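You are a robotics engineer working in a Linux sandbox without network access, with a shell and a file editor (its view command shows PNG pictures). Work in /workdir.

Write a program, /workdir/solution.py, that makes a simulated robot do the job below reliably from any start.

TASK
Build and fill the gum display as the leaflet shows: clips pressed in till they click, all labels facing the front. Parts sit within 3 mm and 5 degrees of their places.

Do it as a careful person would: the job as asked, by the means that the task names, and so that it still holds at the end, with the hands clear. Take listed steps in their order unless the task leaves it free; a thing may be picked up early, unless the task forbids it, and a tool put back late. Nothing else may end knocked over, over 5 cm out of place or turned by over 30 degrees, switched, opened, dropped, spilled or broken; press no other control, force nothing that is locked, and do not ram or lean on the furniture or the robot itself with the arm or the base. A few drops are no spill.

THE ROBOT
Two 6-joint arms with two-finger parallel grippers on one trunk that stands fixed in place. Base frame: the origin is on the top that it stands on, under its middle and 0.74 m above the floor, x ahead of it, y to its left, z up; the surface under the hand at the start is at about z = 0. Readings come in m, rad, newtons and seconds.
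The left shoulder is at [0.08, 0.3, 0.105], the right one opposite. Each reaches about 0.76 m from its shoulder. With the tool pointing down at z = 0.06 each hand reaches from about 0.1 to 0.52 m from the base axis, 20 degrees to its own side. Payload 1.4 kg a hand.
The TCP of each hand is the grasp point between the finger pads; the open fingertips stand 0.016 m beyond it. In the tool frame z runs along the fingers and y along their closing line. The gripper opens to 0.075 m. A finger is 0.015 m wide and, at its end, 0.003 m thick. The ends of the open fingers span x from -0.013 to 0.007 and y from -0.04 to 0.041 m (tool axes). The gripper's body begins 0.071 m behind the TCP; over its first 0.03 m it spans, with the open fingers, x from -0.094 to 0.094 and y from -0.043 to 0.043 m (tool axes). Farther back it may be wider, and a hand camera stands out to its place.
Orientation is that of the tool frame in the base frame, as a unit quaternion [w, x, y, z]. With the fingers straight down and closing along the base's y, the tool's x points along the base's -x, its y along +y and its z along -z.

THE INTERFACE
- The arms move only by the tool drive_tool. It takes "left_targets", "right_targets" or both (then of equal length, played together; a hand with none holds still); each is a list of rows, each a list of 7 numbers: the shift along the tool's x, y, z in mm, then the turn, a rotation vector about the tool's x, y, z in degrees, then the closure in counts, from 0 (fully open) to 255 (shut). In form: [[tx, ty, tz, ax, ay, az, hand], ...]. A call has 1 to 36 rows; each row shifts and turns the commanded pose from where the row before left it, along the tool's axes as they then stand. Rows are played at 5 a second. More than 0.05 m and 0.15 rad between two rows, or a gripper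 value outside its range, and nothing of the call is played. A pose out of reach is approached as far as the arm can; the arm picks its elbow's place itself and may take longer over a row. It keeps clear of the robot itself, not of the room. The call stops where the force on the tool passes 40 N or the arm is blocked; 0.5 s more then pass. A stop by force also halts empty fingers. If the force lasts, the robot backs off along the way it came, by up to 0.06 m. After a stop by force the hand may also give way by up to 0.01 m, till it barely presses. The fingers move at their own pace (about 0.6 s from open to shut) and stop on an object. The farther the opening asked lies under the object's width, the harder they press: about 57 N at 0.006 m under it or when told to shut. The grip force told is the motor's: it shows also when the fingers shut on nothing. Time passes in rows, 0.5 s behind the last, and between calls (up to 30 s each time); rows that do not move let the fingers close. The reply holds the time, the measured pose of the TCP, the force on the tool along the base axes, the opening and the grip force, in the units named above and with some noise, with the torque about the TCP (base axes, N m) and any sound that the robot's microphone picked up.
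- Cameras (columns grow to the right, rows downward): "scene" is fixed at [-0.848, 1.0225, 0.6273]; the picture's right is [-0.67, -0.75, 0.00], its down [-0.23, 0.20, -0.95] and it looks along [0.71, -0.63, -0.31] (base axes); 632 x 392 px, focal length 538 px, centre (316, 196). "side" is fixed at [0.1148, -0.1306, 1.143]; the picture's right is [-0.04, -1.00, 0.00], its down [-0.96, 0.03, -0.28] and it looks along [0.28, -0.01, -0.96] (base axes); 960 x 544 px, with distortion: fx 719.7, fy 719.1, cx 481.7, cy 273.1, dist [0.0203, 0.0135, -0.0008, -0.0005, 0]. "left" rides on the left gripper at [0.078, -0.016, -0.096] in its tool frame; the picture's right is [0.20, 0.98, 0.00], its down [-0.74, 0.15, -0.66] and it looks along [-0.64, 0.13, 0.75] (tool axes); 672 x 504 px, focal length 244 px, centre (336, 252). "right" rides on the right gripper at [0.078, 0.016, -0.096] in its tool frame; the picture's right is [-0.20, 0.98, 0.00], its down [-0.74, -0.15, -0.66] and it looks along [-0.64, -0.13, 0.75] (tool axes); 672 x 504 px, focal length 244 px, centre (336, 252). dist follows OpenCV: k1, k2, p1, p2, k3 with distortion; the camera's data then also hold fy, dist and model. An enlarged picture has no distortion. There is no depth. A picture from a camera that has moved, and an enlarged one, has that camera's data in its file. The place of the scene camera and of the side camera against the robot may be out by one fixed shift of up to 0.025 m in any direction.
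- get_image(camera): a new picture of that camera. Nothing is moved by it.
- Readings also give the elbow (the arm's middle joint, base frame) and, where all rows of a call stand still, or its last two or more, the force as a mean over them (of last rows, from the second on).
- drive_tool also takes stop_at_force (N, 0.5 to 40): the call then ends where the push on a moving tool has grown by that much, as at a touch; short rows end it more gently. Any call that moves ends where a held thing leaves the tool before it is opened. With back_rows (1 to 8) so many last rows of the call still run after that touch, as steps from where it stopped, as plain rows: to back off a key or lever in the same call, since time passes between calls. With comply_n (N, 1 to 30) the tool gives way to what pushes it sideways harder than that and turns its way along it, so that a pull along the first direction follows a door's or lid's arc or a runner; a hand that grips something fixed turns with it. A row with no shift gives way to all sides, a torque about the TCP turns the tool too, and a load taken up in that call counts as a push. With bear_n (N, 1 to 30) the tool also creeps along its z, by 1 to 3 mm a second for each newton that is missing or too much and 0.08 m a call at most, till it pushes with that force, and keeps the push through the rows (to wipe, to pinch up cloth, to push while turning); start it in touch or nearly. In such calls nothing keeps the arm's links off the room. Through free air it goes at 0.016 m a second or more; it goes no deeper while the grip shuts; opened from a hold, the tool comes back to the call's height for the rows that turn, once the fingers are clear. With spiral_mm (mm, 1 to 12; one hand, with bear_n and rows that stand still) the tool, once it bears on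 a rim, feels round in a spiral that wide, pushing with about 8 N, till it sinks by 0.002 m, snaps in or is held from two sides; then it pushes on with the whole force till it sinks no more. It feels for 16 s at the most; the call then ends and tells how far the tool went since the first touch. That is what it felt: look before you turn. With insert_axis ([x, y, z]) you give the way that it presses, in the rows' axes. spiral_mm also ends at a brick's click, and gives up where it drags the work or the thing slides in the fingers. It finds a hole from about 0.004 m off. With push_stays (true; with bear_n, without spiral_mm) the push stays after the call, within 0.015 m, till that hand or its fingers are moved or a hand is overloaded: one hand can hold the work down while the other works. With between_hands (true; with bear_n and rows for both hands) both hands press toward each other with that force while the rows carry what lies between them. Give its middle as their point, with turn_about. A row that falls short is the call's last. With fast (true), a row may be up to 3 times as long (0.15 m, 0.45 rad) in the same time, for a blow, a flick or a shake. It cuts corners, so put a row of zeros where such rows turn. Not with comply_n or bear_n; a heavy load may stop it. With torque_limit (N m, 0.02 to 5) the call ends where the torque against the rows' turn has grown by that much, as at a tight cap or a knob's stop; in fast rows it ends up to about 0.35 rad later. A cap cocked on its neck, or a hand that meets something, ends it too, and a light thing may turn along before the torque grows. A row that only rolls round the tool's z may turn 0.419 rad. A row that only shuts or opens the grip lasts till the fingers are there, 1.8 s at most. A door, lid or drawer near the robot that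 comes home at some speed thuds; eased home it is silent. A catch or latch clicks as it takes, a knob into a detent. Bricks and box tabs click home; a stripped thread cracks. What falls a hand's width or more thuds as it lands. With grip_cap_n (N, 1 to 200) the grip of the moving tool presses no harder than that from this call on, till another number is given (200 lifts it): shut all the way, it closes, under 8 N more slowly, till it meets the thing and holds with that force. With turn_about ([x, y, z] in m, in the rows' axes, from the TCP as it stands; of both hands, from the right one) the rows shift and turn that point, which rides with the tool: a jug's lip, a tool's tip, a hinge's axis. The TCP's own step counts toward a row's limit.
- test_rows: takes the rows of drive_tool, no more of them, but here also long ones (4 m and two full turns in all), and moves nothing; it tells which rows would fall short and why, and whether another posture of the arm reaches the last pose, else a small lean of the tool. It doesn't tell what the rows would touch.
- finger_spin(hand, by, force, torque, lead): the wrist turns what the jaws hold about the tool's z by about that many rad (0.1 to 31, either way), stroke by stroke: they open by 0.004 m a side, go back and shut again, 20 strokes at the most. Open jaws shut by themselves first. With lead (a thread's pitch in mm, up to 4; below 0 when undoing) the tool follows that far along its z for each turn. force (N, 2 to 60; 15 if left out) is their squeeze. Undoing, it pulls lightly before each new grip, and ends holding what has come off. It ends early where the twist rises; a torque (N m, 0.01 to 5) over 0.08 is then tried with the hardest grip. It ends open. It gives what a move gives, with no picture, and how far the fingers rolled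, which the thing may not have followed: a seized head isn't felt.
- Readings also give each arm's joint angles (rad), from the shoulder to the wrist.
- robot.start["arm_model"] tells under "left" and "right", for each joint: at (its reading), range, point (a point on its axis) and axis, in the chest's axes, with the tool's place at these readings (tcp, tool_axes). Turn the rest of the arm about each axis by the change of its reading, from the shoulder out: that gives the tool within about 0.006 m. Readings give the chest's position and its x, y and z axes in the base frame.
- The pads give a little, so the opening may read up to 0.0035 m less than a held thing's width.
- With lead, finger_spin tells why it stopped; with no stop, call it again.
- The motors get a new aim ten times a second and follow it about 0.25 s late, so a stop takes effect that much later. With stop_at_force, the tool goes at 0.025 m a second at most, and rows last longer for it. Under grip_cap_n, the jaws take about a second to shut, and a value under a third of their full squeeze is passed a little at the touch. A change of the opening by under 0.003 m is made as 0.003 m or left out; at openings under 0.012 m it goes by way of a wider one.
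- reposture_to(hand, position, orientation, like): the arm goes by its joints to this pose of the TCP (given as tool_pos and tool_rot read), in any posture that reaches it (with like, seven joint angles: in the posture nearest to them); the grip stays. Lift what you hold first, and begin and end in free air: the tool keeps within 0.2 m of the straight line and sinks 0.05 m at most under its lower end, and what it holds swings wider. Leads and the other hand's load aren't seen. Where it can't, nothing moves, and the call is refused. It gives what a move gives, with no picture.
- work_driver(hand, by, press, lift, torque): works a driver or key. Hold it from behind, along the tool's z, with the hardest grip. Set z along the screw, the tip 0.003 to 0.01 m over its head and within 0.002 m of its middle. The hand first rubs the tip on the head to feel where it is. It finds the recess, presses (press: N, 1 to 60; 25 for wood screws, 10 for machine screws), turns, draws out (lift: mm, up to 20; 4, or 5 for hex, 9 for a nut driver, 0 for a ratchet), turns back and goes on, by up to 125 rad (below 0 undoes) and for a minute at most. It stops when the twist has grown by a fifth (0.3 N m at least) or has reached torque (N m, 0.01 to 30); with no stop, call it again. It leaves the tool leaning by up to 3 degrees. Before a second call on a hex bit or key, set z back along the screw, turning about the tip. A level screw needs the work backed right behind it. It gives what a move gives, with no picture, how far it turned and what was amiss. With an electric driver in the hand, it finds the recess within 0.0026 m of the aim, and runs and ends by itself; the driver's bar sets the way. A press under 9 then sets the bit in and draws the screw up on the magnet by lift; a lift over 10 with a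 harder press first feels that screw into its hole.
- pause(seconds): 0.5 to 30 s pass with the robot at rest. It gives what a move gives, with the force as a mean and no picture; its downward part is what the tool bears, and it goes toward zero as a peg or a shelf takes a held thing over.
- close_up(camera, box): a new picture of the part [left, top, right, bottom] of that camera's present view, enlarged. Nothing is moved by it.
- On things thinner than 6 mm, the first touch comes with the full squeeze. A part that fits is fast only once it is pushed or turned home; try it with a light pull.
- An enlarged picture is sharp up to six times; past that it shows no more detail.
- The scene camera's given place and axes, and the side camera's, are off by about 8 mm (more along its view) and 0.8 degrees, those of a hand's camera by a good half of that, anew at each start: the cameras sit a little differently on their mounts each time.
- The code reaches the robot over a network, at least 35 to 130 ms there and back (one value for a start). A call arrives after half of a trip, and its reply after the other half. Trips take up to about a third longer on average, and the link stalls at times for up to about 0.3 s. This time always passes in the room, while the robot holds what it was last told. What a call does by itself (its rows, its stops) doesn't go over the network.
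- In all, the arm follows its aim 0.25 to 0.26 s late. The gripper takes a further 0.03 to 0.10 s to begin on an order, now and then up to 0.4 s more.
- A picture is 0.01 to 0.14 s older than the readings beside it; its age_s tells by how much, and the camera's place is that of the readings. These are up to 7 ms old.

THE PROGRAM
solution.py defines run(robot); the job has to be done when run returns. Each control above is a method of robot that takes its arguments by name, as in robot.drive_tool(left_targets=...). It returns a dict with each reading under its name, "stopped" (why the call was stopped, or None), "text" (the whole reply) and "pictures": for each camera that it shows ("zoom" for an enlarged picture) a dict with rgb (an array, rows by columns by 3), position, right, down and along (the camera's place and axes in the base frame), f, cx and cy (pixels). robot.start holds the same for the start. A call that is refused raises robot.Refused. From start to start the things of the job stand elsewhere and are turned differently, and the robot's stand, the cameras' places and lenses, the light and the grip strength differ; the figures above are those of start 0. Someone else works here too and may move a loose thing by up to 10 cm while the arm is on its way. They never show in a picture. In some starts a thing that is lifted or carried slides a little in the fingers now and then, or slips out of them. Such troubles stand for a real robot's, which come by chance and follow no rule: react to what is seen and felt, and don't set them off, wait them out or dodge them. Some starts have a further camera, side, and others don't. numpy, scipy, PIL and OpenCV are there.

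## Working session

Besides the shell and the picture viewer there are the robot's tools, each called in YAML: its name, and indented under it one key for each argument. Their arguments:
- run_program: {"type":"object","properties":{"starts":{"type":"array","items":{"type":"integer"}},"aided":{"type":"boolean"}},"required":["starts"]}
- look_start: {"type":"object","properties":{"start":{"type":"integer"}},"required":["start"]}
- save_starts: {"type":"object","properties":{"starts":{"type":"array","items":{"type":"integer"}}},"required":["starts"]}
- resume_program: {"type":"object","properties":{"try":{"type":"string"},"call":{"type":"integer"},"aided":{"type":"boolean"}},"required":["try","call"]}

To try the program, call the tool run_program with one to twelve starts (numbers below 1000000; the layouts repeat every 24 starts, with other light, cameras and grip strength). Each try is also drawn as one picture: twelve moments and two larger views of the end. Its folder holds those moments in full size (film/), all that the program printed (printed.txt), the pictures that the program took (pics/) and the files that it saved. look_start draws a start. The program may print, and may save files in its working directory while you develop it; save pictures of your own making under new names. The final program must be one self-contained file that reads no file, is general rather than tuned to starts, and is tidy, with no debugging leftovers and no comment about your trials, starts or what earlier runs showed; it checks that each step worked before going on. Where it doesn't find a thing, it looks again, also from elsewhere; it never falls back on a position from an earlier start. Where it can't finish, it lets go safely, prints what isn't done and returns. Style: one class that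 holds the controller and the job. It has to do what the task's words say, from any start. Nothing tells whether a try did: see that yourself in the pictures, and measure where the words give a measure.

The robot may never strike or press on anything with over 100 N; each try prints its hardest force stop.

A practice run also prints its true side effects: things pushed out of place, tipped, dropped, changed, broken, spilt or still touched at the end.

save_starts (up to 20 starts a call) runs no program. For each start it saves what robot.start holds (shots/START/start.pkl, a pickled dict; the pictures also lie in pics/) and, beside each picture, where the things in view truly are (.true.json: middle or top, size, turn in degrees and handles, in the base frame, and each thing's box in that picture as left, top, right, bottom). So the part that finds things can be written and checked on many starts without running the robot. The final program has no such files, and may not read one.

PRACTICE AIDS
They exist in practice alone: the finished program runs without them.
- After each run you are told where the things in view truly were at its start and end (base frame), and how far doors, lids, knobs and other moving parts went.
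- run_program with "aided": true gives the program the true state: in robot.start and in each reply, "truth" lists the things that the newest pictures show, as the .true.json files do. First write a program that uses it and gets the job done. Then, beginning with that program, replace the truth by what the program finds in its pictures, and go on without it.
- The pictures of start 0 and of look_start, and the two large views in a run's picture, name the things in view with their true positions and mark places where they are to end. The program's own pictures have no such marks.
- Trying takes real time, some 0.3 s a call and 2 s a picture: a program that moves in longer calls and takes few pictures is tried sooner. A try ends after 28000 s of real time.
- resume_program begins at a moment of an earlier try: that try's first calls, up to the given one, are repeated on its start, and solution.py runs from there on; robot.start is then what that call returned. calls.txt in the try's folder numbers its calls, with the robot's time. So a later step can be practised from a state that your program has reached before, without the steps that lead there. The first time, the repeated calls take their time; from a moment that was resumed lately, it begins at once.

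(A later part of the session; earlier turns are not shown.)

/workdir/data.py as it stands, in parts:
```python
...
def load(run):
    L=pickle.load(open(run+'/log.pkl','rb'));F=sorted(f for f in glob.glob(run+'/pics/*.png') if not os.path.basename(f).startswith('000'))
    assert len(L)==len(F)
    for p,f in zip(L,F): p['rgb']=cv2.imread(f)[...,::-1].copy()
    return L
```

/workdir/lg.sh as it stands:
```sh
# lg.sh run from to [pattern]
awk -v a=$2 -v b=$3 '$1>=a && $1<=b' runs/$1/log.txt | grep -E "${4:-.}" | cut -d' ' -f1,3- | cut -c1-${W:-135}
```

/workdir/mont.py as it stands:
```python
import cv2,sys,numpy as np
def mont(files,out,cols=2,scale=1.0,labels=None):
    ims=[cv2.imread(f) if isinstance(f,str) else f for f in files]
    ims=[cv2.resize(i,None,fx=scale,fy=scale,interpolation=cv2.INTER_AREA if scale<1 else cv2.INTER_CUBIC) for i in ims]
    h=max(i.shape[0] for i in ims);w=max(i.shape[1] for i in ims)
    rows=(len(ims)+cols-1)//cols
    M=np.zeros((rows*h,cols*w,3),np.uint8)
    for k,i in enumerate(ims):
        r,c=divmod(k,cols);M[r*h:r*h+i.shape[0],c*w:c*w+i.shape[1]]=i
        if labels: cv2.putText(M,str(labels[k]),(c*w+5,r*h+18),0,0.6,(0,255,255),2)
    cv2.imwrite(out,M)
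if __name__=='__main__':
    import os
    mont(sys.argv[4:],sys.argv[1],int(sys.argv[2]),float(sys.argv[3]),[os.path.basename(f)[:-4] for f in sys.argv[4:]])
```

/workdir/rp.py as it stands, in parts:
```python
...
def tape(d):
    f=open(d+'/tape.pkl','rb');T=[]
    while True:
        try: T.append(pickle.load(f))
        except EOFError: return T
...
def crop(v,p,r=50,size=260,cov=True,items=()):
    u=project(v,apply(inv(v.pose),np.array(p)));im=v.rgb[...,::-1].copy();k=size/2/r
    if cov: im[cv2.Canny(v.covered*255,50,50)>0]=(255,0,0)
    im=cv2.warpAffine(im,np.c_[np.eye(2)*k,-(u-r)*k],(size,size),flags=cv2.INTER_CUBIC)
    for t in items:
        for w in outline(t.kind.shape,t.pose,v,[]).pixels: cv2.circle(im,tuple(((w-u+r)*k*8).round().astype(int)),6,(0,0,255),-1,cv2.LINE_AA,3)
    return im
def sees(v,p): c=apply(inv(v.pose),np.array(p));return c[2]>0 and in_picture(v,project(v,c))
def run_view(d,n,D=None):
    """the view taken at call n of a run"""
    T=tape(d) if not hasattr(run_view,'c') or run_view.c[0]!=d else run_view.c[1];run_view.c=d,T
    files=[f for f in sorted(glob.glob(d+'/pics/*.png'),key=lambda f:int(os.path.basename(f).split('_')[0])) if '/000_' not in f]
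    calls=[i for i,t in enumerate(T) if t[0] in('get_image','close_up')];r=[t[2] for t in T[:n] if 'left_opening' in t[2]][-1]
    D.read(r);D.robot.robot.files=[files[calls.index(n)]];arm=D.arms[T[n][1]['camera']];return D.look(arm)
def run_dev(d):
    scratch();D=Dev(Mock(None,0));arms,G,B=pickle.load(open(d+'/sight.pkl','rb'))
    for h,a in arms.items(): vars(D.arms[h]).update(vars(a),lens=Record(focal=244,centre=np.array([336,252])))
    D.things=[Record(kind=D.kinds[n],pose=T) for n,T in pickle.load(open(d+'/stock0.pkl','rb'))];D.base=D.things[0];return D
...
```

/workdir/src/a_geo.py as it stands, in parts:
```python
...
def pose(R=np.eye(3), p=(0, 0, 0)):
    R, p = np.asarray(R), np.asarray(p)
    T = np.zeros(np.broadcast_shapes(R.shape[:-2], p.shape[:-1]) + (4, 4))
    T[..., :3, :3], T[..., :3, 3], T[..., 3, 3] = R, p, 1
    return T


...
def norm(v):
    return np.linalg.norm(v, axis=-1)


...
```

```bash
cd /workdir && cat > t13.py <<'E'
from rp import *
ims=[]
for s,n0,p in ((46,1491,(.517,-.409,.01)),(28,1634,(.404,.073,.01)),(37,1370,(.218,.004,.01))):
    d='/workdir/runs/029_start%d'%s;D=run_dev(d);T=tape(d)
    ns=[i for i,t in enumerate(T) if t[0]=='get_image' and i>=n0][:22]
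    V=[run_view(d,n,D) for n in ns]
    V=[v for v in V if sees(v,p)]
    V.sort(key=lambda v:norm(v.pose[:3,3]-p))
    for v in V[:4]: ims.append(crop(v,p,110,330,False))
cv2.imwrite('/workdir/v/a.jpg',np.vstack([np.hstack(ims[i:i+4]) for i in (0,4,8)]))
E
python t13.py
```

```text
(no output)
```

View /workdir/v/a.jpg

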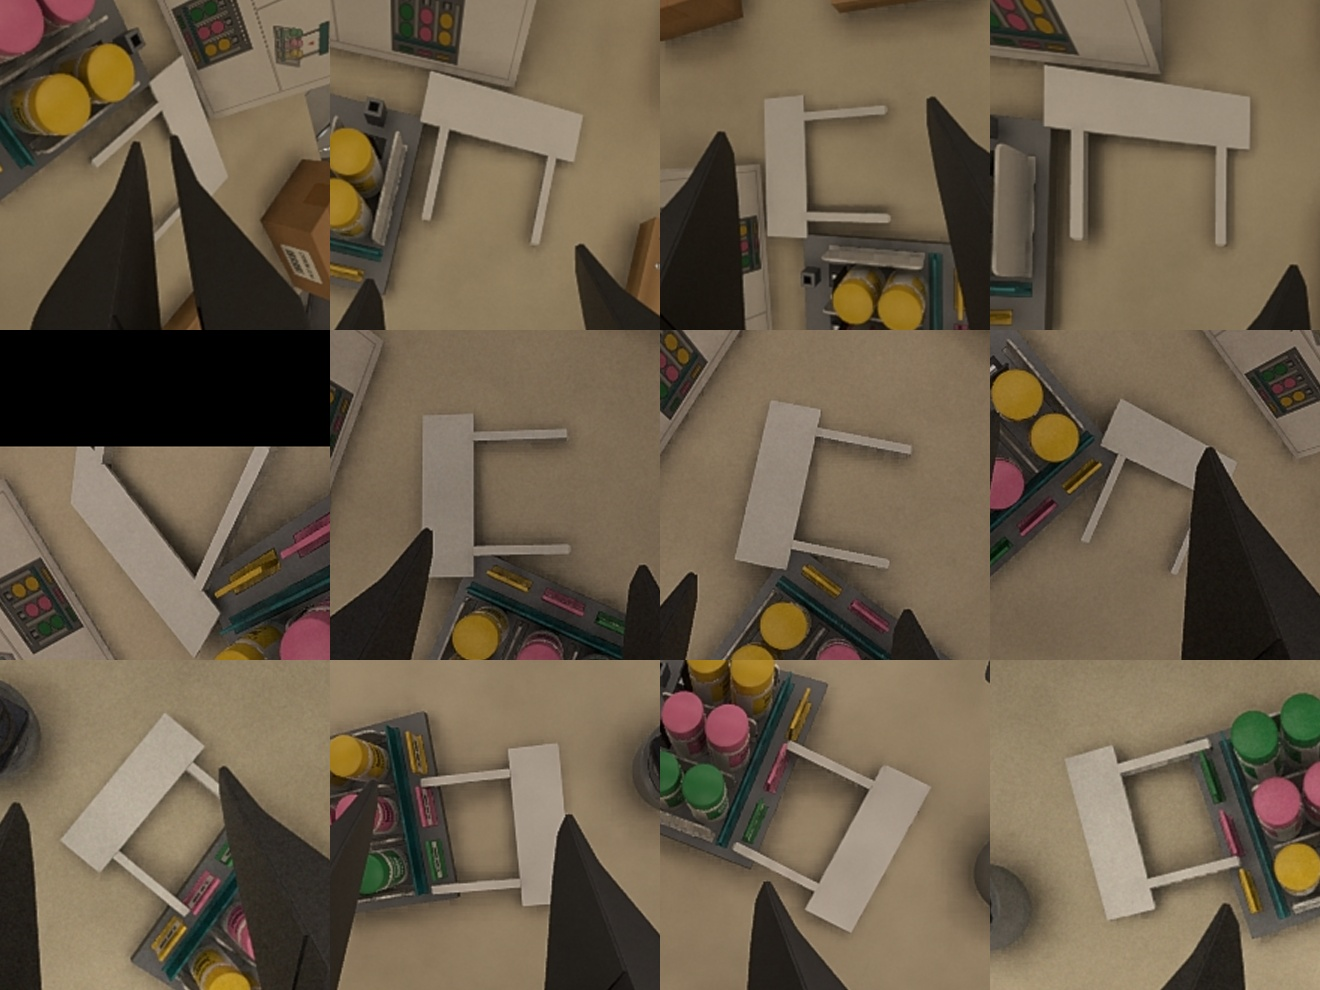

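```bash
cd /workdir && cat src/c_vision.py
```

```text
# ---------------------------------------------------------------- vision

def project(view, points):
    """Pixels of points that are given in the camera's frame."""
    return points[..., :2] / np.maximum(points[..., 2:], 1e-3) * view.focal + view.centre


def rays(view, pixels):
    """Directions, in the view's outer frame, in which pixels look."""
    flat = (np.asarray(pixels, float) - view.centre) / view.focal
    return np.concatenate([flat, np.ones(flat.shape[:-1] + (1,))], -1) @ view.pose[:3, :3].T


def on_level(view, pixels, height):
    ray, eye = rays(view, pixels), view.pose[:3, 3]
    return eye + ray * (height - eye[2]) / np.minimum(ray[..., 2:], -1e-3)


def in_picture(view, pixels, border=3):
    return ((pixels > border) & (pixels < np.array(view.rgb.shape[1::-1]) - 1 - border)).all(-1)


def sample(image, pixels):
    grid = pixels.reshape(len(pixels), -1, 2).astype(np.float32)
    values = cv2.remap(image, grid, None, cv2.INTER_LINEAR, borderMode=cv2.BORDER_REPLICATE)
    return values.reshape(pixels.shape[:-1] + image.shape[2:])


def blur(image, sigma):
    if sigma > 4 and min(image.shape[:2]) > 16:
        small = cv2.resize(image, None, fx=0.5, fy=0.5, interpolation=cv2.INTER_AREA)
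        return cv2.resize(blur(small, sigma / 2), image.shape[1::-1])
    return cv2.GaussianBlur(image, (0, 0), sigma)


def paint(view, solids):
    """Marks the pixels that convex solids cover, with a margin round them."""
    mask, near = np.zeros(view.rgb.shape[:2], np.uint8), 0.01
    for solid in solids:
        points = apply(inv(view.pose), solid)
        front, back = points[points[:, 2] > near], points[points[:, 2] <= near]
        if len(front):
            share = (front[:, None, 2:] - near) / (front[:, None, 2:] - back[:, 2:])
            cuts = (front[:, None] + share * (back - front[:, None])).reshape(-1, 3)
            pixels = project(view, np.r_[front, cuts]).clip(-2e4, 2e4)
            cv2.fillConvexPoly(mask, cv2.convexHull(pixels.round().astype(np.int32)), 1)
    return cv2.dilate(mask, np.ones((2 * round(view.focal / 75) + 1,) * 2))


def behind(hull, eye, points, grow=-1e-4):
    """Whether a convex solid lies between the eye and each point."""
    start = hull[:, :3] @ eye + hull[:, 3] - grow
    rate = (points - eye) @ hull[:, :3].T
    cross = -start / np.where(abs(rate) < 1e-12, 1e-12, rate)
    return np.where(rate <= -1e-12, cross, 0).max(1) < np.where(rate > -1e-12, cross, 1).min(1).clip(max=1)


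def tones(view):
    """Lightness, redness and blueness of each pixel against the table's colour."""
    ratio = np.log((blur(np.float32(view.rgb), 0.7) / np.float32(view.table) + 0.06) / 1.06)
    red, green, blue = cv2.split(ratio)
    return (red + green + blue) / 3, red - green, blue - green


def above(value, level, width):
    return np.clip((value - level) / width + 0.5, 0, 1)


def colour_map(view, colour):
    """How much each pixel looks like the named colour, from 0 to 255."""
    if colour in view.maps:
        return view.maps[colour]
    light, red, blue = tones(view)
    rules = {
        "other": lambda: 1 - above(-abs(blue - red / 2), -0.09, 0.05) * above(-abs(red), -0.09, 0.05)
        * above(light, -0.5, 0.2),
        "white": lambda: above(blue - red / 2 + 0.2 * light.clip(0, 0.3), 0.065, 0.07)
        * above(light, -0.55, 0.2) * above(-abs(red), -0.2, 0.1),
        "grey": lambda: above(blue - red / 2, 0.14, 0.08) * above(-abs(red + 0.08), -0.14, 0.08)
        * above(-light, 0.1, 0.15) * above(light, -0.85, 0.2),
        "dark": lambda: above(-light, 0.6, 1.2),
        "black": lambda: above(-light, 0.72, 0.35) * above(-abs(red + 0.05), -0.22, 0.1),
        "teal": lambda: above(-red, 0.4, 0.3) * above(-abs(blue - 0.22), -0.22, 0.1),
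        "pale teal": lambda: above(-red, 0.2, 0.12) * above(blue, 0.0, 0.1),
        "mint": lambda: above(-red, 0.35, 0.3) * above(-blue, 0.0, 0.1),
        "strawberry": lambda: above(red, 0.22, 0.2) * above(blue, 0.12, 0.1),
        "lemon": lambda: above(-blue - red, 0.33, 0.3) * above(red, -0.15, 0.1),
        "brown": lambda: above(red, 0.14, 0.1) * above(-blue, 0.06, 0.1) * above(blue + red, -0.25, 0.15),
    }
    view.maps[colour] = np.uint8(255 * rules[colour]())
    return view.maps[colour]


def outline(shape, T, view, blockers):
    """The edge samples of a shape at pose T that a view shows, with their pixels and normals."""
    to_camera = inv(view.pose) @ T
    eye = inv(to_camera)[:3, 3]
    edges = shape.edges
    facing = [dot(edges[:, k:k + 3], eye - edges[:, :3]) > 0 for k in (6, 9)]
    kind = edges[:, 24]
    rim = (facing[0] ^ facing[1]) & (kind != FLOOR)
    sharp = (dot(edges[:, 6:9], edges[:, 9:12]) < 0.8) | (kind == BORDER)
    seen = apply(to_camera, edges[:, :3])
    pixels = project(view, seen)
    keep = (rim | facing[0] & facing[1] & sharp) & (seen[:, 2] > 0.02) & in_picture(view, pixels)
    for hull in shape.hulls + [hull @ T for hull in blockers]:
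        keep[keep] = ~behind(hull, eye, edges[keep, 21:24])
    edges, pixels, rim, kind, depth = edges[keep], pixels[keep], rim[keep], kind[keep], seen[keep, 2]

    def moved(vectors):
        return project(view, apply(to_camera, edges[:, :3] + vectors)) - pixels

    along = moved(1e-4 * edges[:, 3:6])
    normals = unit(along)[:, ::-1] * [1, -1]
    normals *= np.where(dot(normals, moved(1e-4 * edges[:, 18:21])) < 0, -1, 1)[:, None]
    narrow = np.any([front[keep] & (abs(dot(normals, moved(edges[:, k:k + 3]))) < 2.5)
                     for front, k in zip(facing, (12, 15))], 0)
    signed = rim & (kind == TINTED)
    beyond = eye + 3 * rays(view, pixels + 2 * normals) @ T[:3, :3]
    for hull in shape.hulls[:shape.tinted]:
        signed[signed] = ~behind(hull, eye, beyond[signed])
    keep = (rim | ~narrow) & (norm(along) * depth > 0.25e-4 * view.focal)
    return Record(points=edges[keep, :3], pixels=pixels[keep], normals=normals[keep], rim=rim[keep],
                  signed=(signed | (kind >= BORDER))[keep], view=view)


def thinned(lines, count):
    pick = np.linspace(0, len(lines.points) - 1, min(count, len(lines.points))).astype(int)
    return Record(**{k: v if k == "view" else v[pick] for k, v in vars(lines).items()})


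def line_jacobian(lines, T, centre):
    """How far each edge sample moves along its normal (pixels) as the pose is nudged."""
    view = lines.view
    points = apply(T, lines.points)
    seen = apply(inv(view.pose), points)
    slope = np.c_[lines.normals, -dot(lines.normals, seen[:, :2]) / seen[:, 2]] * view.focal / seen[:, 2:]
    slope = slope @ view.pose[:3, :3].T
    return np.c_[slope, np.cross(points - apply(T, centre), slope)]


def with_edges(view, colour):
    """A copy of a view with what fits need: its contrasts, its thin edges and the slope of a colour's map."""
    mix = np.array([[0.33, 0.34, 0.33], [0.9, -0.9, 0], [-0.6, -0.6, 1.2]]) / view.table
    image = blur(cv2.transform(np.float32(view.rgb), mix), 0.7)
    dx, dy = cv2.Sobel(image, -1, 1, 0) / 8, cv2.Sobel(image, -1, 0, 1) / 8
    total = np.ones((1, 3), np.float32)
    cosine, sine = cv2.transform(dx * dx - dy * dy, total), cv2.transform(2 * dx * dy, total)
    power, angle = cv2.cartToPolar(cosine, sine)
    gx, gy = cv2.polarToCart(np.sqrt(power) * 4000, angle / 2)
    ridge = cv2.Canny(gx.astype(np.int16), gy.astype(np.int16), 24, 24, L2gradient=True) > 0
    weight = ridge / (power + (0.008 + 0.014 * image[..., 0].clip(0, 1)) ** 2)
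    slopes = [cv2.Sobel(colour_map(view, colour), cv2.CV_32F, k, 1 - k, scale=1 / 8 / 255) for k in (1, 0)]
    return Record(**vars(view), contrast=image, field=cv2.merge([cosine * weight, sine * weight, *slopes]))


def search(shape, guess, prior, view, blockers, rng):
    """Coarse-to-fine random search for the pose whose edges agree best with the picture."""
    root = np.linalg.cholesky(prior)
    steps = 1.3 * rng.standard_normal((900, 6))
    steps[0] = 0
    best, sigma = guess, None
    while sigma is None or sigma > 0.9:
        lines = thinned(outline(shape, best, view, blockers), 160)
        if len(lines.points) < 6:
            break
        J = line_jacobian(lines, best, shape.centre) @ root
        motion = J.T @ J / len(J)
        if sigma is None:
            sigma = np.clip(np.sqrt(np.trace(motion)) / 3, 1.6, 14)
        else:
            jitter = np.linalg.cholesky(np.linalg.inv(motion / sigma ** 2 + 6 * np.eye(6)))
            noise = rng.standard_normal((16 * len(steps), 6)) @ jitter.T
            steps = np.r_[steps, np.repeat(steps, 16, 0) + noise * rng.uniform(0.3, 1.5, (len(noise), 1))]
        poses = nudge(guess, steps @ root.T, shape.centre)
        pixels = project(view, apply(inv(view.pose) @ poses, lines.points))
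        low = np.maximum(pixels.min((0, 1)) - 3 * sigma, 0).astype(int)
        high = np.minimum(pixels.max((0, 1)) + 3 * sigma + 2, 1e4).astype(int)
        patch = np.tanh(blur(view.field[low[1]:high[1], low[0]:high[0]], sigma) * np.float32(2.5 * sigma))
        nx, ny = lines.normals.T
        wanted = np.c_[nx * nx - ny * ny, 2 * nx * ny, -1.5 * lines.normals * lines.signed[:, None]]
        agreement = np.einsum("hnc,nc->hn", sample(patch, pixels - low), wanted.astype(np.float32))
        score = (agreement * in_picture(view, pixels, 0)).mean(1) - 0.004 * dot(steps, steps)
        order = np.argsort(-score)[:20]
        steps, best = steps[order], poses[order[0]]
        sigma /= 1.35
    return best


def nearest_edges(lines, reach):
    """Offset along each normal to the likeliest edge nearby, and how clear that edge is."""
    offsets = np.arange(-reach - 1.5, reach + 1.51, 0.5)
    across = lines.pixels[:, None] + lines.normals[:, None] * offsets[:, None]
    along = (lines.normals[:, ::-1] * [1, -1])[:, None]
    profile = sum(sample(lines.view.contrast, across + k * along) for k in (-1.5, 0, 1.5)) / 3
    slope = norm(profile[:, 2:] - profile[:, :-2])
    before, middle, after, offsets = slope[:, :-2], slope[:, 1:-1], slope[:, 2:], offsets[2:-2]
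    floor = 0.006 + 0.012 * profile[..., 0].mean(1, keepdims=True).clip(0, 1)
    clarity = ((middle >= before) & (middle >= after)) * middle ** 2 / (middle ** 2 + floor ** 2)
    pick = np.arange(len(slope)), (clarity * middle ** 0.3 * np.exp(-(offsets / reach) ** 2)).argmax(1)
    bend = np.minimum(before[pick] - 2 * middle[pick] + after[pick], -1e-9)
    return offsets[pick[1]] + (0.25 * (before[pick] - after[pick]) / bend).clip(-0.3, 0.3), clarity[pick]


def refine(shape, start, guess, prior, view, blockers):
    """Robust least-squares fit of a shape's edges, held to the guess by the prior."""
    T, stiffness = start, np.linalg.inv(prior)
    for reach in (4, 3, 2.5, 2, 2):
        lines = outline(shape, T, view, blockers)
        if len(lines.points) < 12:
            return Record(pose=guess, guess=guess, quality=0.0, covariance=prior)
        J = line_jacobian(lines, T, shape.centre)
        offset, clarity = nearest_edges(lines, reach)
        scale = np.maximum(reach / 2.5, 0.3 * MM * norm(J[:, :3]))
        pull, step = stiffness @ gap(guess, T, shape.centre), np.zeros(6)
        for _ in range(5):
            weight = clarity / (1 + ((offset - J @ step) / scale) ** 2) ** 2 / scale ** 2
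            information = J.T @ (J * weight[:, None]) + stiffness
            step = np.linalg.solve(information, J.T @ (weight * offset) + pull)
        T = nudge(T, step, shape.centre)
    quality = np.mean(clarity * np.exp(-0.5 * ((offset - J @ step) / scale) ** 2))
    return Record(pose=T, guess=guess, quality=quality, covariance=np.linalg.inv(information))


def weighed(fit, prior, centre):
    """A fit, trusted less than its edges alone would say, blended with the guess that it began at."""
    seen = Record(pose=fit.pose, covariance=6 * fit.covariance + spread(0.1, 0.05))
    return blend(Record(pose=fit.guess, covariance=prior), seen, centre)


def label_turn(T, view, colour, blockers):
    """The turn of a pot about its axis that brings its two labels to where the picture has their colour."""
    angles, turns = np.arange(0, 360, 3) * DEG, np.arange(-90, 90, 1.5) * DEG
    eye, normals = apply(inv(T), view.pose[:3, 3]), np.tile(radial(angles), (9, 1))
    points = (POT_RADIUS * normals + np.outer(np.linspace(*LABEL_Z, 11)[1:-1].repeat(len(angles)), Z)) * MM
    pixels = project(view, apply(inv(view.pose) @ T, points))
    weights = (dot(normals, unit(eye - points)) - 0.05).clip(0) * in_picture(view, pixels)
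    for hull in blockers:
        weights *= ~behind(hull @ T, eye, points)
    evidence = (weights * (sample(colour_map(view, colour), pixels) / 255 - 0.3)).reshape(9, -1).sum(0)
    labelled = above(np.cos(2 * (angles - turns[:, None])), np.cos(2 * LABEL_HALF_ANGLE), 0.3)
    return turn(2, turns[np.argmax(labelled @ evidence - 0.2 * turns ** 2)])


def table_colour(views):
    """The yellowest of the colours that fill much of the table in these pictures."""
    logs = []
    for view in views:
        grid = np.mgrid[0:view.rgb.shape[1]:8, 0:view.rgb.shape[0] * 2 // 3:8].reshape(2, -1).T
        x, y, _ = on_level(view, grid, 0).T
        column, row = grid[(x > 0.05) & (x < 0.5) & (abs(y) < 0.55)].T
        logs.append(np.log(blur(np.float32(view.rgb), 1.5)[row, column] + 1))
    logs = np.concatenate(logs)
    logs = logs[logs[:, 1] > np.median(logs[:, 1]) - 0.4]
    hues = logs[:, ::2] - logs[:, 1:2]
    seeds = hues[::max(1, len(hues) // 250)]
    near = cdist(seeds, hues) < 0.025
    common = near.sum(1) > 0.4 * near.sum(1).max()
    hue = seeds[np.where(common, seeds[:, 0] - seeds[:, 1], -9).argmax()]
    for _ in range(8):
        near = norm(hues - hue) < 0.035
        hue = hues[near].mean(0)
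    return np.exp(np.median(logs[near], 0)) - 1


def exposed(table, rgb):
    """The table's colour at the exposure of this picture."""
    ratio = np.log((blur(np.float32(rgb), 1.5)[::4, ::4].reshape(-1, 3) + 1) / (table + 1))
    alike = (np.ptp(ratio, axis=1) < 0.05) & (abs(ratio[:, 1]) < 0.5)
    return table * np.exp(np.percentile(ratio[alike, 1], 55)) if alike.mean() > 0.03 else table
```

```bash
cd /workdir && python sm.py runs/029_start26 runs/029_start45 | sed 's/{[^}]*}//g' | cut -c1-2500; cat src/r_sign.py src/r_drop.py
```

```text
26  di:L[81 forced drop@hand_over/travel/drive] di:LOOKLRL14 di:LR_ di:L14 di:LR_ di:Lhh20 di:FLR_ di:L25 pu:L! pu:LOOKLR_ pu:Lhh20 pu:LR_ pu:L25 pu:FLPUTA_ pu:LR_ pu:Lhh25 ra:LRL[790 forced drop insert travel drive@insert/travel/drive][790 forced drop@insert/travel/drive] ra:LOOKFLRL.hh20 ti:RLh6,20 ti:RLh6,20 ti:RL20 po:L!! po:LOOKL po:L po:L.hhhh po:FRPUTA_ po:[1337 mint pot is not where it was@pick/inspect] po:LOOK[1395 no mint pot is in sight@sight/pick] po:LOOKLhh po:LOOKR_ po:LOOKL.hhhh po:LOOK! po:LOOK! po:LOOK! po:LOOK! po:LOOK! po:LOOK! END
45  di:R20 di:LR20 di:LRhh20 di:FLR14 pu:LR[296 forced drop insert travel drive@insert/travel/drive][296 forced drop@insert/travel/drive] pu:LOOKLRhh25 pu:LRhh20 pu:LR20 ra:LR.h10,20 ti:R_ ti:LRhh14 ti:R_ ti:LRh6,14 ti:RL[864 forced drop@set_down/travel/drive] ti:LOOKLR.hh14 po:R!! po:LOOKFFFFFF[1030 mint pot cannot be got at@at/pick] po:FFFFFF! po:R.hhhh po:R!! po:LOOKR.hhhhh[1204 right arm cannot reach insert lower settle slide@settle/slide/posture][1204 right arm cannot reach@settle/slide/posture] po:PUTA[1215 right arm was stopped: row 34 (row 34: arm would@set_down/travel/drive] po:PUTA_ po:FFRhh po:L_ po:R.hhh!! po:PUTA_ po:FRPUTA_ po:R[1396 right row 5 (right hand): held thing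 left tool; @insert/travel/drive]! END
class SignTest(Dev):
    def build(s):
        s.prepare();p=s.places[-1]
        for x in s.places[:-1]: x.tries=0
        for k in range(6):
            p.thing=None
            if not s.attempt(s.advance,p): s.attempt(s.recover)
def run(robot):
    s=SignTest(robot);s.build();s.p('END')
Dev.DROPS={'pot':(0.3,2),'divider':(0.12,1),'pusher':(0.15,1),'ticket':(0.15,1),'rail':(0.3,1),'sign':(0.3,1)}
def run(robot):
    s=Dev(robot);s.build();s.p('END')
```

```bash
cd /workdir && W=200 sh lg.sh 029_start26 1020 1340 'plan|PLACE|TRUTH|grasp|RESTED|DONE|FORCED|shut|FETCH|PUTA|TROUBLE|!!|SEARCH' | cut -c1-170; echo; W=200 sh lg.sh 029_start45 950 1420 'plan|PLACE|TRUTH|grasp|RESTED|DONE|FORCED|shut|PUTA|TROUBLE|!!|SEARCH|CHECK' | cut -c1-170 | uniq
```

```text
1020   shut left 3.0 51.2
1026  plan strawberry ticket (249,24,207 y-128 t75) left tip(0,0,9) dir[ 0.2  0.  -1. ] w3 seat (0,-90,9 y0 t0) cost 1.7 0.1s
1080   !! None snap
1083 DONE strawberry ticket
1083 PLACE lemon ticket (66,-90,9 y0 t0) cpu 296
1083  plan lemon ticket (400,-287,7 y75 t103) right tip(0,-1,3) dir[ 0.  -1.   0.3] w48 pass (249,25,208 y-128 t75) cost 7.5 0.2s
1088  plan lemon ticket (398,-287,8 y71 t102) right tip(0,-1,3) dir[ 0.  -1.   0.3] w48 pass (249,25,208 y-128 t75) cost 7.3 0.2s
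1090  grasp right tip(0,-1,3) dir[ 0.  -1.   0.3] w48
1095   shut right 47.1 51.2
1098  plan lemon ticket (398,-287,43 y72 t102) right tip(0,-1,3) dir[-0.  -1.   0.3] w48 pass (249,25,208 y-128 t75) cost 6.5 0.2s
1102  grasp left tip(0,0,9) dir[ 0.2  0.  -1. ] w3
1107   shut left 3.3 51.3
1113  plan lemon ticket (252,21,206 y-128 t75) left tip(-1,0,10) dir[ 0.2 -0.  -1. ] w3 seat (66,-90,9 y0 t0) cost 2.9 0.1s
1129   !! None snap
1132 DONE lemon ticket
1132 PLACE mint pot (-66,19,14 y0 t0) cpu 303
1132  plan mint pot (402,-16,0 y0 t0) left tip(1,-2,60) dir[ 0.2 -0.4 -0.9] w45 seat (-66,19,14 y0 t0) cost 1.3 0.3s
1132  plan mint pot (161,282,0 y0 t0) left tip(-1,-1,60) dir[-0.2 -0.2 -1. ] w45 seat (-66,19,14 y180 t0) cost 3.5 0.3s
1135  plan mint pot (402,-15,0 y126 t0) left tip(-1,-2,60) dir[-0.3 -0.4 -0.9] w45 seat (-66,19,14 y180 t0) cost 1.6 0.4s
1137  grasp left tip(-1,-2,60) dir[-0.3 -0.4 -0.9] w45
1143   shut left 44.7 50.5
1145  plan mint pot (404,-12,29 y125 t0) left tip(-1,-2,59) dir[-0.3 -0.4 -0.9] w45 seat (-66,19,14 y180 t0) cost 1.9 0.3s
1147 FORCED DROP mint pot 2 (397,72,59 y147 t1)
1147 TROUBLE forced drop insert travel drive
1147 TROUBLE forced drop advance seat attempt insert travel drive
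1148   shut left 0.0 36.7
1152   TRUTH mint gum pot [0.401, 0.042, 0.087] -40.0 2 off 343
1152   TRUTH mint gum pot [0.378, 0.012, 0.023] -11.0 90 off 347
1152 PLACE mint pot (-66,19,14 y0 t0) cpu 307
1186  plan mint pot (162,282,0 y0 t0) left tip(-1,-1,60) dir[-0.2 -0.2 -1. ] w45 seat (-66,19,14 y180 t0) cost 3.2 0.2s
1186  plan mint pot (388,47,23 y-14 t90) None 0.3s
1191  plan mint pot (162,282,0 y-27 t0) left tip(-1,-2,60) dir[-0.1 -0.2 -1. ] w45 seat (-66,19,14 y180 t0) cost 2.1 0.3s
1193  grasp left tip(-1,-2,60) dir[-0.1 -0.2 -1. ] w45
1199   shut left 44.7 51.1
1201  plan mint pot (162,285,31 y-27 t0) left tip(-1,-2,60) dir[-0.1 -0.2 -1. ] w45 seat (-66,19,14 y180 t0) cost 1.7 0.2s
1218 DONE mint pot
1218 PLACE strawberry pot (0,19,14 y0 t0) cpu 315
1218  plan strawberry pot (207,62,0 y14 t0) left tip(0,0,60) dir[ 0.1 -0.2 -1. ] w45 seat (0,19,14 y0 t0) cost 1.3 0.3s
1218  plan strawberry pot (278,-28,0 y14 t0) left tip(0,0,60) dir[ 0.1 -0.2 -1. ] w45 seat (0,19,14 y0 t0) cost 1.4 0.3s
1221  plan strawberry pot (207,60,0 y-174 t0) left tip(0,0,60) dir[-0.1  0.2 -1. ] w45 seat (0,19,14 y180 t0) cost 1.3 0.4s
1223  grasp left tip(0,0,60) dir[-0.1  0.2 -1. ] w45
1231   shut left 44.7 50.3
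1233  plan strawberry pot (207,64,31 y-174 t0) left tip(0,0,58) dir[-0.1  0.2 -1. ] w45 seat (0,19,14 y180 t0) cost 1.7 0.4s
1250 DONE strawberry pot
1250 PLACE lemon pot (66,19,14 y0 t0) cpu 321
1250  plan lemon pot (271,-279,0 y0 t0) left tip(4,-2,62) dir[ 0.8 -0.4 -0.5] w45 seat (66,19,14 y0 t0) cost 4.7 0.5s
1250  plan lemon pot (487,-18,0 y0 t0) left tip(1,-1,60) dir[ 0.4 -0.4 -0.9] w45 seat (66,19,14 y0 t0) cost 1.8 0.3s
1253  plan lemon pot (485,-20,0 y83 t0) left tip(-1,-1,60) dir[-0.4 -0.4 -0.9] w45 seat (66,19,14 y180 t0) cost 1.8 0.3s
1255  grasp left tip(-1,-1,60) dir[-0.4 -0.4 -0.9] w45
1263   shut left 45.0 51.3
1265  plan lemon pot (485,-18,31 y83 t0) left tip(-2,-2,60) dir[-0.4 -0.4 -0.9] w45 seat (66,19,14 y180 t0) cost 2.1 0.3s
1299 DONE lemon pot
1299 PLACE mint pot (-66,-30,14 y0 t0) cpu 329
1299  plan mint pot (391,47,23 y-14 t90) None 0.3s
1304  plan mint pot (386,48,23 y-11 t89) None 0.3s
1304 FETCH mint pot [-0.0 0.1 0.0 1.0 1.2 -1.7]
1308  grasp right tip(1,-6,66) dir[ 0.2 -0.9 -0.3] w45
1316   shut right 44.7 50.8
1319  plan mint pot (385,49,57 y-10 t89) None 0.5s
1319 PUTAWAY
1325   !! None thud
1325 RESTED mint pot
1325 PLACE mint pot (-66,-30,14 y0 t0) cpu 336
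1325  plan mint pot (351,-455,0 y117 t0) right tip(-1,-2,60) dir[-0.3 -0.4 -0.9] w45 seat (-66,-30,14 y180 t0) cost 4.9 0.3s
1327   TRUTH mint gum pot [0.351, -0.445, 0.069] 119.0 11 off 33
1327   TRUTH mint gum pot [0.35, -0.445, 0.045] 119.0 11 off 13
1327   TRUTH mint gum pot [0.352, -0.447, 0.041] 118.0 9 off 9
1327   TRUTH mint gum pot [0.324, -0.475, -0.018] 172.0 73 off 65
1327   TRUTH mint gum pot [0.372, -0.461, -0.717] 133.0 90 off 755
1337 TROUBLE the mint pot is not where it was advance pick inspect

958   !! None snap
961 DONE lemon ticket
961 PLACE mint pot (-66,19,14 y0 t0) cpu 269
961  plan mint pot (301,-394,0 y14 t0) right tip(1,-2,60) dir[ 0.2 -0.4 -0.9] w45 seat (-66,19,14 y180 t0) cost 1.3 0.4s
961  plan mint pot (280,-301,0 y14 t0) right tip(0,0,60) dir[ 0.1 -0.2 -1. ] w45 seat (-66,19,14 y180 t0) cost 1.3 0.3s
966  plan mint pot (303,-394,0 y73 t0) right tip(1,-2,60) dir[ 0.2 -0.4 -0.9] w45 seat (-66,19,14 y180 t0) cost 1.3 0.3s
968  grasp right tip(1,-2,60) dir[ 0.2 -0.4 -0.9] w45
976   shut right 44.6 54.4
978  plan mint pot (299,-392,32 y73 t0) right tip(1,-2,60) dir[ 0.3 -0.4 -0.9] w45 seat (-66,19,14 y180 t0) cost 1.6 0.6s
980 FORCED DROP mint pot 4 (412,-242,81 y94 t0)
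980 TROUBLE forced drop insert travel drive
980 TROUBLE forced drop advance seat attempt insert travel drive
981   shut right 0.0 39.1
985   TRUTH mint gum pot [0.392, -0.281, 0.112] -90.0 1 off 139
985   TRUTH mint gum pot [0.457, -0.271, 0.037] -75.0 90 off 183
985 PLACE mint pot (-66,19,14 y0 t0) cpu 274
1027 SEARCH mint pot [413.9 -242.1 0.0] ['(422,-280,35 y104 t89)']
1027  plan mint pot (422,-280,35 y104 t89) None 0.2s
1030  plan mint pot (421,-279,36 y104 t90) None 0.3s
1030 TROUBLE the mint pot cannot be got at advance pick
1034 PLACE mint pot (-66,19,14 y0 t0) cpu 310
1034  plan mint pot (421,-279,36 y104 t90) None 0.2s
1037  plan mint pot (420,-280,37 y104 t90) None 0.3s
1037 TROUBLE the mint pot cannot be got at advance pick
1041 PLACE strawberry pot (0,19,14 y0 t0) cpu 342
1041  plan strawberry pot (205,-541,0 y0 t0) right tip(1,-2,60) dir[ 0.2 -0.4 -0.9] w45 seat (0,19,14 y180 t0) cost 1.3 0.3s
1041  plan strawberry pot (421,-516,0 y150 t0) right tip(-1,2,60) dir[-0.2  0.4 -0.9] w45 seat (0,19,14 y0 t0) cost 1.4 0.3s
1044  plan strawberry pot (207,-541,0 y5 t0) right tip(1,-2,60) dir[ 0.2 -0.4 -0.9] w45 seat (0,19,14 y180 t0) cost 1.3 0.2s
1046  grasp right tip(1,-2,60) dir[ 0.2 -0.4 -0.9] w45
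1053   shut right 44.6 54.3
1056  plan strawberry pot (208,-539,35 y5 t0) right tip(1,-2,60) dir[ 0.3 -0.4 -0.9] w45 seat (0,19,14 y180 t0) cost 1.6 0.5s
1092   CHECK strawberry pot true[0.6 1.8 0.2 0.0 0.0] 0.41 True
1092 DONE strawberry pot
1092 PLACE lemon pot (66,19,14 y0 t0) cpu 354
1092  plan lemon pot (480,-376,0 y0 t0) right tip(1,-2,60) dir[ 0.2 -0.4 -0.9] w45 seat (66,19,14 y180 t0) cost 1.4 0.4s
1092  plan lemon pot (579,-710,0 y14 t0) right tip(5,-1,62) dir[ 0.8 -0.2 -0.5] w45 rest (213,125,0 y115 t0) cost 7.2 1.0s
1095  plan lemon pot (480,-379,0 y60 t0) right tip(1,-2,60) dir[ 0.2 -0.4 -0.9] w45 seat (66,19,14 y180 t0) cost 1.4 0.3s
1097  grasp right tip(1,-2,60) dir[ 0.2 -0.4 -0.9] w45
1105   shut right 44.6 54.9
1108  plan lemon pot (480,-377,34 y61 t0) right tip(1,-2,58) dir[ 0.3 -0.4 -0.9] w45 seat (66,19,14 y180 t0) cost 1.8 0.2s
1109 FORCED DROP lemon pot 0 (476,-361,40 y67 t1)
1109 TROUBLE forced drop insert travel drive
1109 TROUBLE forced drop advance seat attempt insert travel drive
1110   shut right 0.0 37.5
1114   TRUTH lemon gum pot [0.477, -0.378, 0.038] 61.0 0 off 348
1114 PLACE lemon pot (66,19,14 y0 t0) cpu 358
1150  plan lemon pot (579,-710,0 y14 t0) right tip(5,-1,62) dir[ 0.8 -0.2 -0.5] w45 rest (213,125,0 y115 t0) cost 7.2 0.3s
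1150  plan lemon pot (476,-378,0 y0 t0) right tip(1,-2,60) dir[ 0.2 -0.4 -0.9] w45 seat (66,19,14 y180 t0) cost 1.4 0.3s
1153  plan lemon pot (478,-376,0 y61 t0) right tip(1,-2,60) dir[ 0.2 -0.4 -0.9] w45 seat (66,19,14 y180 t0) cost 1.4 0.3s
1155  grasp right tip(1,-2,60) dir[ 0.2 -0.4 -0.9] w45
1161   shut right 44.6 54.9
1164  plan lemon pot (478,-378,35 y61 t0) right tip(1,-2,60) dir[ 0.3 -0.4 -0.9] w45 seat (66,19,14 y180 t0) cost 1.7 0.2s
1169   !! None pop
1180   TRUTH pusher [0.51, -0.253, 0.032] -75.0 4 off 7
1180   TRUTH pusher [0.509, -0.254, 0.032] -75.0 4 off 6
1204 TROUBLE the right arm cannot reach insert lower settle slide posture
1204 TROUBLE the right arm cannot reach advance seat attempt insert lower settle slide posture
1207   shut right 44.6 54.4
1211   TRUTH mint gum pot [0.437, -0.264, 0.037] -75.0 90 off 21
1213 PLACE lemon pot (66,19,14 y0 t0) cpu 373
1213  plan lemon pot (480,-276,91 y104 t9) None 16.0s
1213 PUTAWAY
1215 TROUBLE the right arm was stopped: row 34 (row 34: the arm would meet the other arm; short by 0.009 m and 0.052 rad) advance put_away set_down travel drive
1218   shut right 44.6 54.6
1224 PLACE lemon pot (66,19,14 y0 t0) cpu 404
1224  plan lemon pot (210,-52,70 y175 t35) None 21.9s
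1224 PUTAWAY
1230 RESTED lemon pot
1230 PLACE mint pot (-66,19,14 y0 t0) cpu 427
1230  plan mint pot (420,-280,37 y104 t90) None 0.2s
1234   TRUTH lemon gum pot [0.153, 0.078, 0.073] 127.0 37 off 40
1234   TRUTH lemon gum pot [0.152, 0.077, 0.045] 127.0 37 off 20
1234   TRUTH lemon gum pot [0.153, 0.083, 0.043] 127.0 35 off 24
1234   TRUTH lemon gum pot [0.17, 0.112, 0.023] 142.0 90 off 59
1238  plan mint pot (401,-276,34 y103 t88) None 0.3s
1238  plan mint pot (283,-301,0 y14 t0) right tip(0,0,60) dir[ 0.1 -0.2 -1. ] w45 seat (-66,19,14 y180 t0) cost 1.4 0.3s
1240  grasp right tip(0,0,60) dir[ 0.1 -0.2 -1. ] w45
1246   shut right 45.0 55.0
1248  plan mint pot (278,-303,29 y-43 t0) right tip(1,0,58) dir[ 0.3 -0.  -1. ] w45 seat (-66,19,14 y180 t0) cost 3.2 0.2s
1279   CHECK mint pot true[-0.1 0.0 0.2 0.0 0.0] 0.02 True
1279 DONE mint pot
1279 PLACE lemon pot (66,19,14 y0 t0) cpu 443
1279  plan lemon pot (579,-710,0 y14 t0) right tip(5,-1,62) dir[ 0.8 -0.2 -0.5] w45 rest (235,147,0 y111 t0) cost 7.2 0.3s
1279  plan lemon pot (138,64,0 y123 t0) right tip(1,-2,60) dir[ 0.2 -0.4 -0.9] w45 seat (66,19,14 y180 t0) cost 1.4 0.3s
1287  plan lemon pot (147,82,23 y142 t90) left tip(2,-4,62) dir[ 0.4 -0.8 -0.5] w45 rest (244,-26,0 y-37 t0) cost 6.1 0.3s
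1291  grasp left tip(2,-4,62) dir[ 0.4 -0.8 -0.5] w45
1297   shut left 44.6 55.7
1299  plan lemon pot (145,80,54 y142 t89) left tip(2,-4,63) dir[ 0.4 -0.8 -0.5] w45 rest (244,-26,0 y-37 t0) cost 6.4 0.5s
1305 RESTED lemon pot
1305 PLACE lemon pot (66,19,14 y0 t0) cpu 450
1305  plan lemon pot (579,-710,0 y14 t0) right tip(5,-1,62) dir[ 0.8 -0.2 -0.5] w45 rest (372,85,0 y92 t0) cost 7.2 0.5s
1305  plan lemon pot (244,-26,0 y-37 t0) right tip(-1,2,60) dir[-0.2  0.4 -0.9] w45 seat (66,19,14 y0 t0) cost 1.4 0.6s
1309   TRUTH lemon gum pot [0.246, -0.023, 0.068] -38.0 1 off 30
1310  plan lemon pot (244,-26,0 y140 t0) right tip(1,-2,60) dir[ 0.2 -0.4 -0.9] w45 seat (66,19,14 y180 t0) cost 1.4 0.3s
1312  grasp right tip(1,-2,60) dir[ 0.2 -0.4 -0.9] w45
1317   shut right 44.6 54.8
1320  plan lemon pot (246,-27,35 y141 t0) right tip(1,-2,61) dir[ 0.3 -0.4 -0.9] w45 seat (66,19,14 y180 t0) cost 1.7 0.2s
1344 TROUBLE the right arm cannot reach insert lower settle slide posture
1344 TROUBLE the right arm cannot reach advance seat attempt insert lower settle slide posture
1347   shut right 44.6 54.2
1351   TRUTH mint gum pot [0.429, -0.275, 0.037] -75.0 90 off 13
1353 PLACE lemon pot (66,19,14 y0 t0) cpu 465
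1353  plan lemon pot (476,-272,86 y105 t12) None 18.4s
1353 PUTAWAY
1359 RESTED lemon pot
1359 PLACE lemon pot (66,19,14 y0 t0) cpu 484
1359  plan lemon pot (579,-710,0 y14 t0) right tip(5,-1,62) dir[ 0.8 -0.2 -0.5] w45 rest (213,125,0 y115 t0) cost 7.2 0.3s
1359  plan lemon pot (107,-571,0 y-41 t0) right tip(1,-2,60) dir[ 0.2 -0.4 -0.9] w45 seat (66,19,14 y180 t0) cost 1.4 0.2s
1363   TRUTH lemon gum pot [0.102, -0.584, 0.068] 144.0 41 off 33
1363   TRUTH lemon gum pot [0.101, -0.586, 0.044] 144.0 41 off 17
1363   TRUTH lemon gum pot [0.102, -0.593, 0.042] 143.0 39 off 23
1363   TRUTH lemon gum pot [0.081, -0.618, 0.023] 157.0 90 off 56
1363   TRUTH lemon gum pot [0.086, -0.62, 0.023] 157.0 90 off 55
1366  plan lemon pot (98,-584,23 y-22 t89) None 0.5s
1368  grasp right tip(3,-4,64) dir[ 0.5 -0.9 -0.1] w45
1373   shut right 44.6 55.2
1376  plan lemon pot (99,-584,58 y-23 t90) None 0.3s
1376 PUTAWAY
1382 RESTED lemon pot
1382 PLACE lemon pot (66,19,14 y0 t0) cpu 489
1382  plan lemon pot (579,-710,0 y14 t0) right tip(5,-1,62) dir[ 0.8 -0.2 -0.5] w45 rest (213,125,0 y115 t0) cost 7.2 0.5s
1382  plan lemon pot (161,-489,0 y44 t0) right tip(0,0,60) dir[-0.1 -0.2 -1. ] w45 seat (66,19,14 y180 t0) cost 1.4 0.2s
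1384   TRUTH lemon gum pot [0.166, -0.494, 0.071] -137.0 17 off 34
1384   TRUTH lemon gum pot [0.167, -0.494, 0.046] -137.0 17 off 11
1384   TRUTH lemon gum pot [0.171, -0.498, 0.042] -137.0 15 off 13
1385  plan lemon pot (157,-489,0 y39 t0) right tip(0,0,60) dir[-0.1 -0.2 -1. ] w45 seat (66,19,14 y180 t0) cost 1.4 0.5s
1387  grasp right tip(0,0,60) dir[-0.1 -0.2 -1. ] w45
1392   shut right 44.6 54.8
1394  plan lemon pot (155,-486,29 y39 t1) right tip(0,-1,60) dir[-0.1 -0.2 -1. ] w45 seat (66,19,14 y180 t0) cost 1.7 0.5s
1395   !! stopped in row 5 (right hand): the held thing left the tool; the commanded pose is now the measured one None
1396 TROUBLE the right arm was stopped: stopped in row 5 (right hand): the held thing left the tool; the commanded pose is now the measured one insert travel drive
1396 TROUBLE the right arm was stopped: stopped in row 5 (right hand): the held thing left the tool; the commanded pose is now the measured one advance seat attempt inser
1397   shut right 0.0 42.8
1401   TRUTH lemon gum pot [0.305, -0.471, 0.023] -74.0 90 off 365
```

```bash
cd /workdir; python - <<'E'
import json,glob,numpy as np
for s in range(24):
    T={}
    for f in glob.glob(f'shots/{s}/pics/*.true.json'):
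        j=json.load(open(f))
        for t in (j['things'] if isinstance(j,dict) else j):
            if 'centre' in t: T[t['name'],tuple(t['centre'])]=t
    b=[t for t in T.values() if 'base' in t['name']][0]
    ys=[t['centre'][1] for t in T.values() if t['centre'][2]>0 and t['centre'][2]<.2]
    xs=[t['centre'][0] for t in T.values() if t['centre'][2]>0 and t['centre'][2]<.2]
    print(s,b['centre'][:2],min(ys),max(ys),min(xs),max(xs),sorted({t['name'] for t in T.values()}) if s==0 else '')
E
python mont.py v/a.jpg 3 0.7 shots/2/pics/000_scene.png shots/1/pics/000_scene.png shots/3/pics/000_scene.png shots/4/pics/000_scene.png shots/5/pics/000_scene.png shots/6/pics/000_scene.png
```

```text
0 [0.434, -0.169] -0.637 0.359 0.153 0.64 ['display base', 'front rail', 'header sign', 'lane divider', 'lemon gum pot', 'mint gum pot', 'mint price ticket', 'pusher', 'strawberry gum pot']
1 [0.353, -0.088] -0.622 0.382 0.119 0.478 
2 [0.415, 0.197] -0.278 0.702 0.136 0.694 
3 [0.41, -0.138] -0.629 0.38 0.037 0.495 
4 [0.303, 0.258] -0.28 0.696 0.132 0.615 
5 [0.364, -0.213] -0.678 0.303 0.135 0.486 
6 [0.408, -0.232] -0.744 0.203 0.11 0.537 
7 [0.402, -0.284] -0.741 0.171 0.098 0.481 
8 [0.439, -0.235] -0.732 0.303 0.154 0.597 
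9 [0.271, -0.227] -0.725 0.301 0.04 0.454 
10 [0.328, -0.134] -0.556 0.322 0.156 0.565 
11 [0.38, -0.093] -0.576 0.365 0.105 0.535 
12 [0.272, -0.192] -0.713 0.277 0.099 0.507 
13 [0.378, -0.059] -0.464 0.407 0.081 0.459 
14 [0.371, -0.141] -0.613 0.299 0.102 0.559 
15 [0.414, -0.185] -0.69 0.264 0.152 0.526 
16 [0.387, -0.084] -0.583 0.348 0.069 0.499 
17 [0.274, -0.103] -0.49 0.388 0.177 0.566 
18 [0.404, -0.188] -0.609 0.288 0.147 0.658 
19 [0.361, -0.145] -0.536 0.322 0.097 0.455 
20 [0.356, -0.214] -0.693 0.234 0.087 0.524 
21 [0.433, -0.206] -0.718 0.268 0.095 0.578 
22 [0.419, -0.208] -0.716 0.201 0.226 0.527 
23 [0.421, -0.222] -0.733 0.207 0.228 0.61 
```

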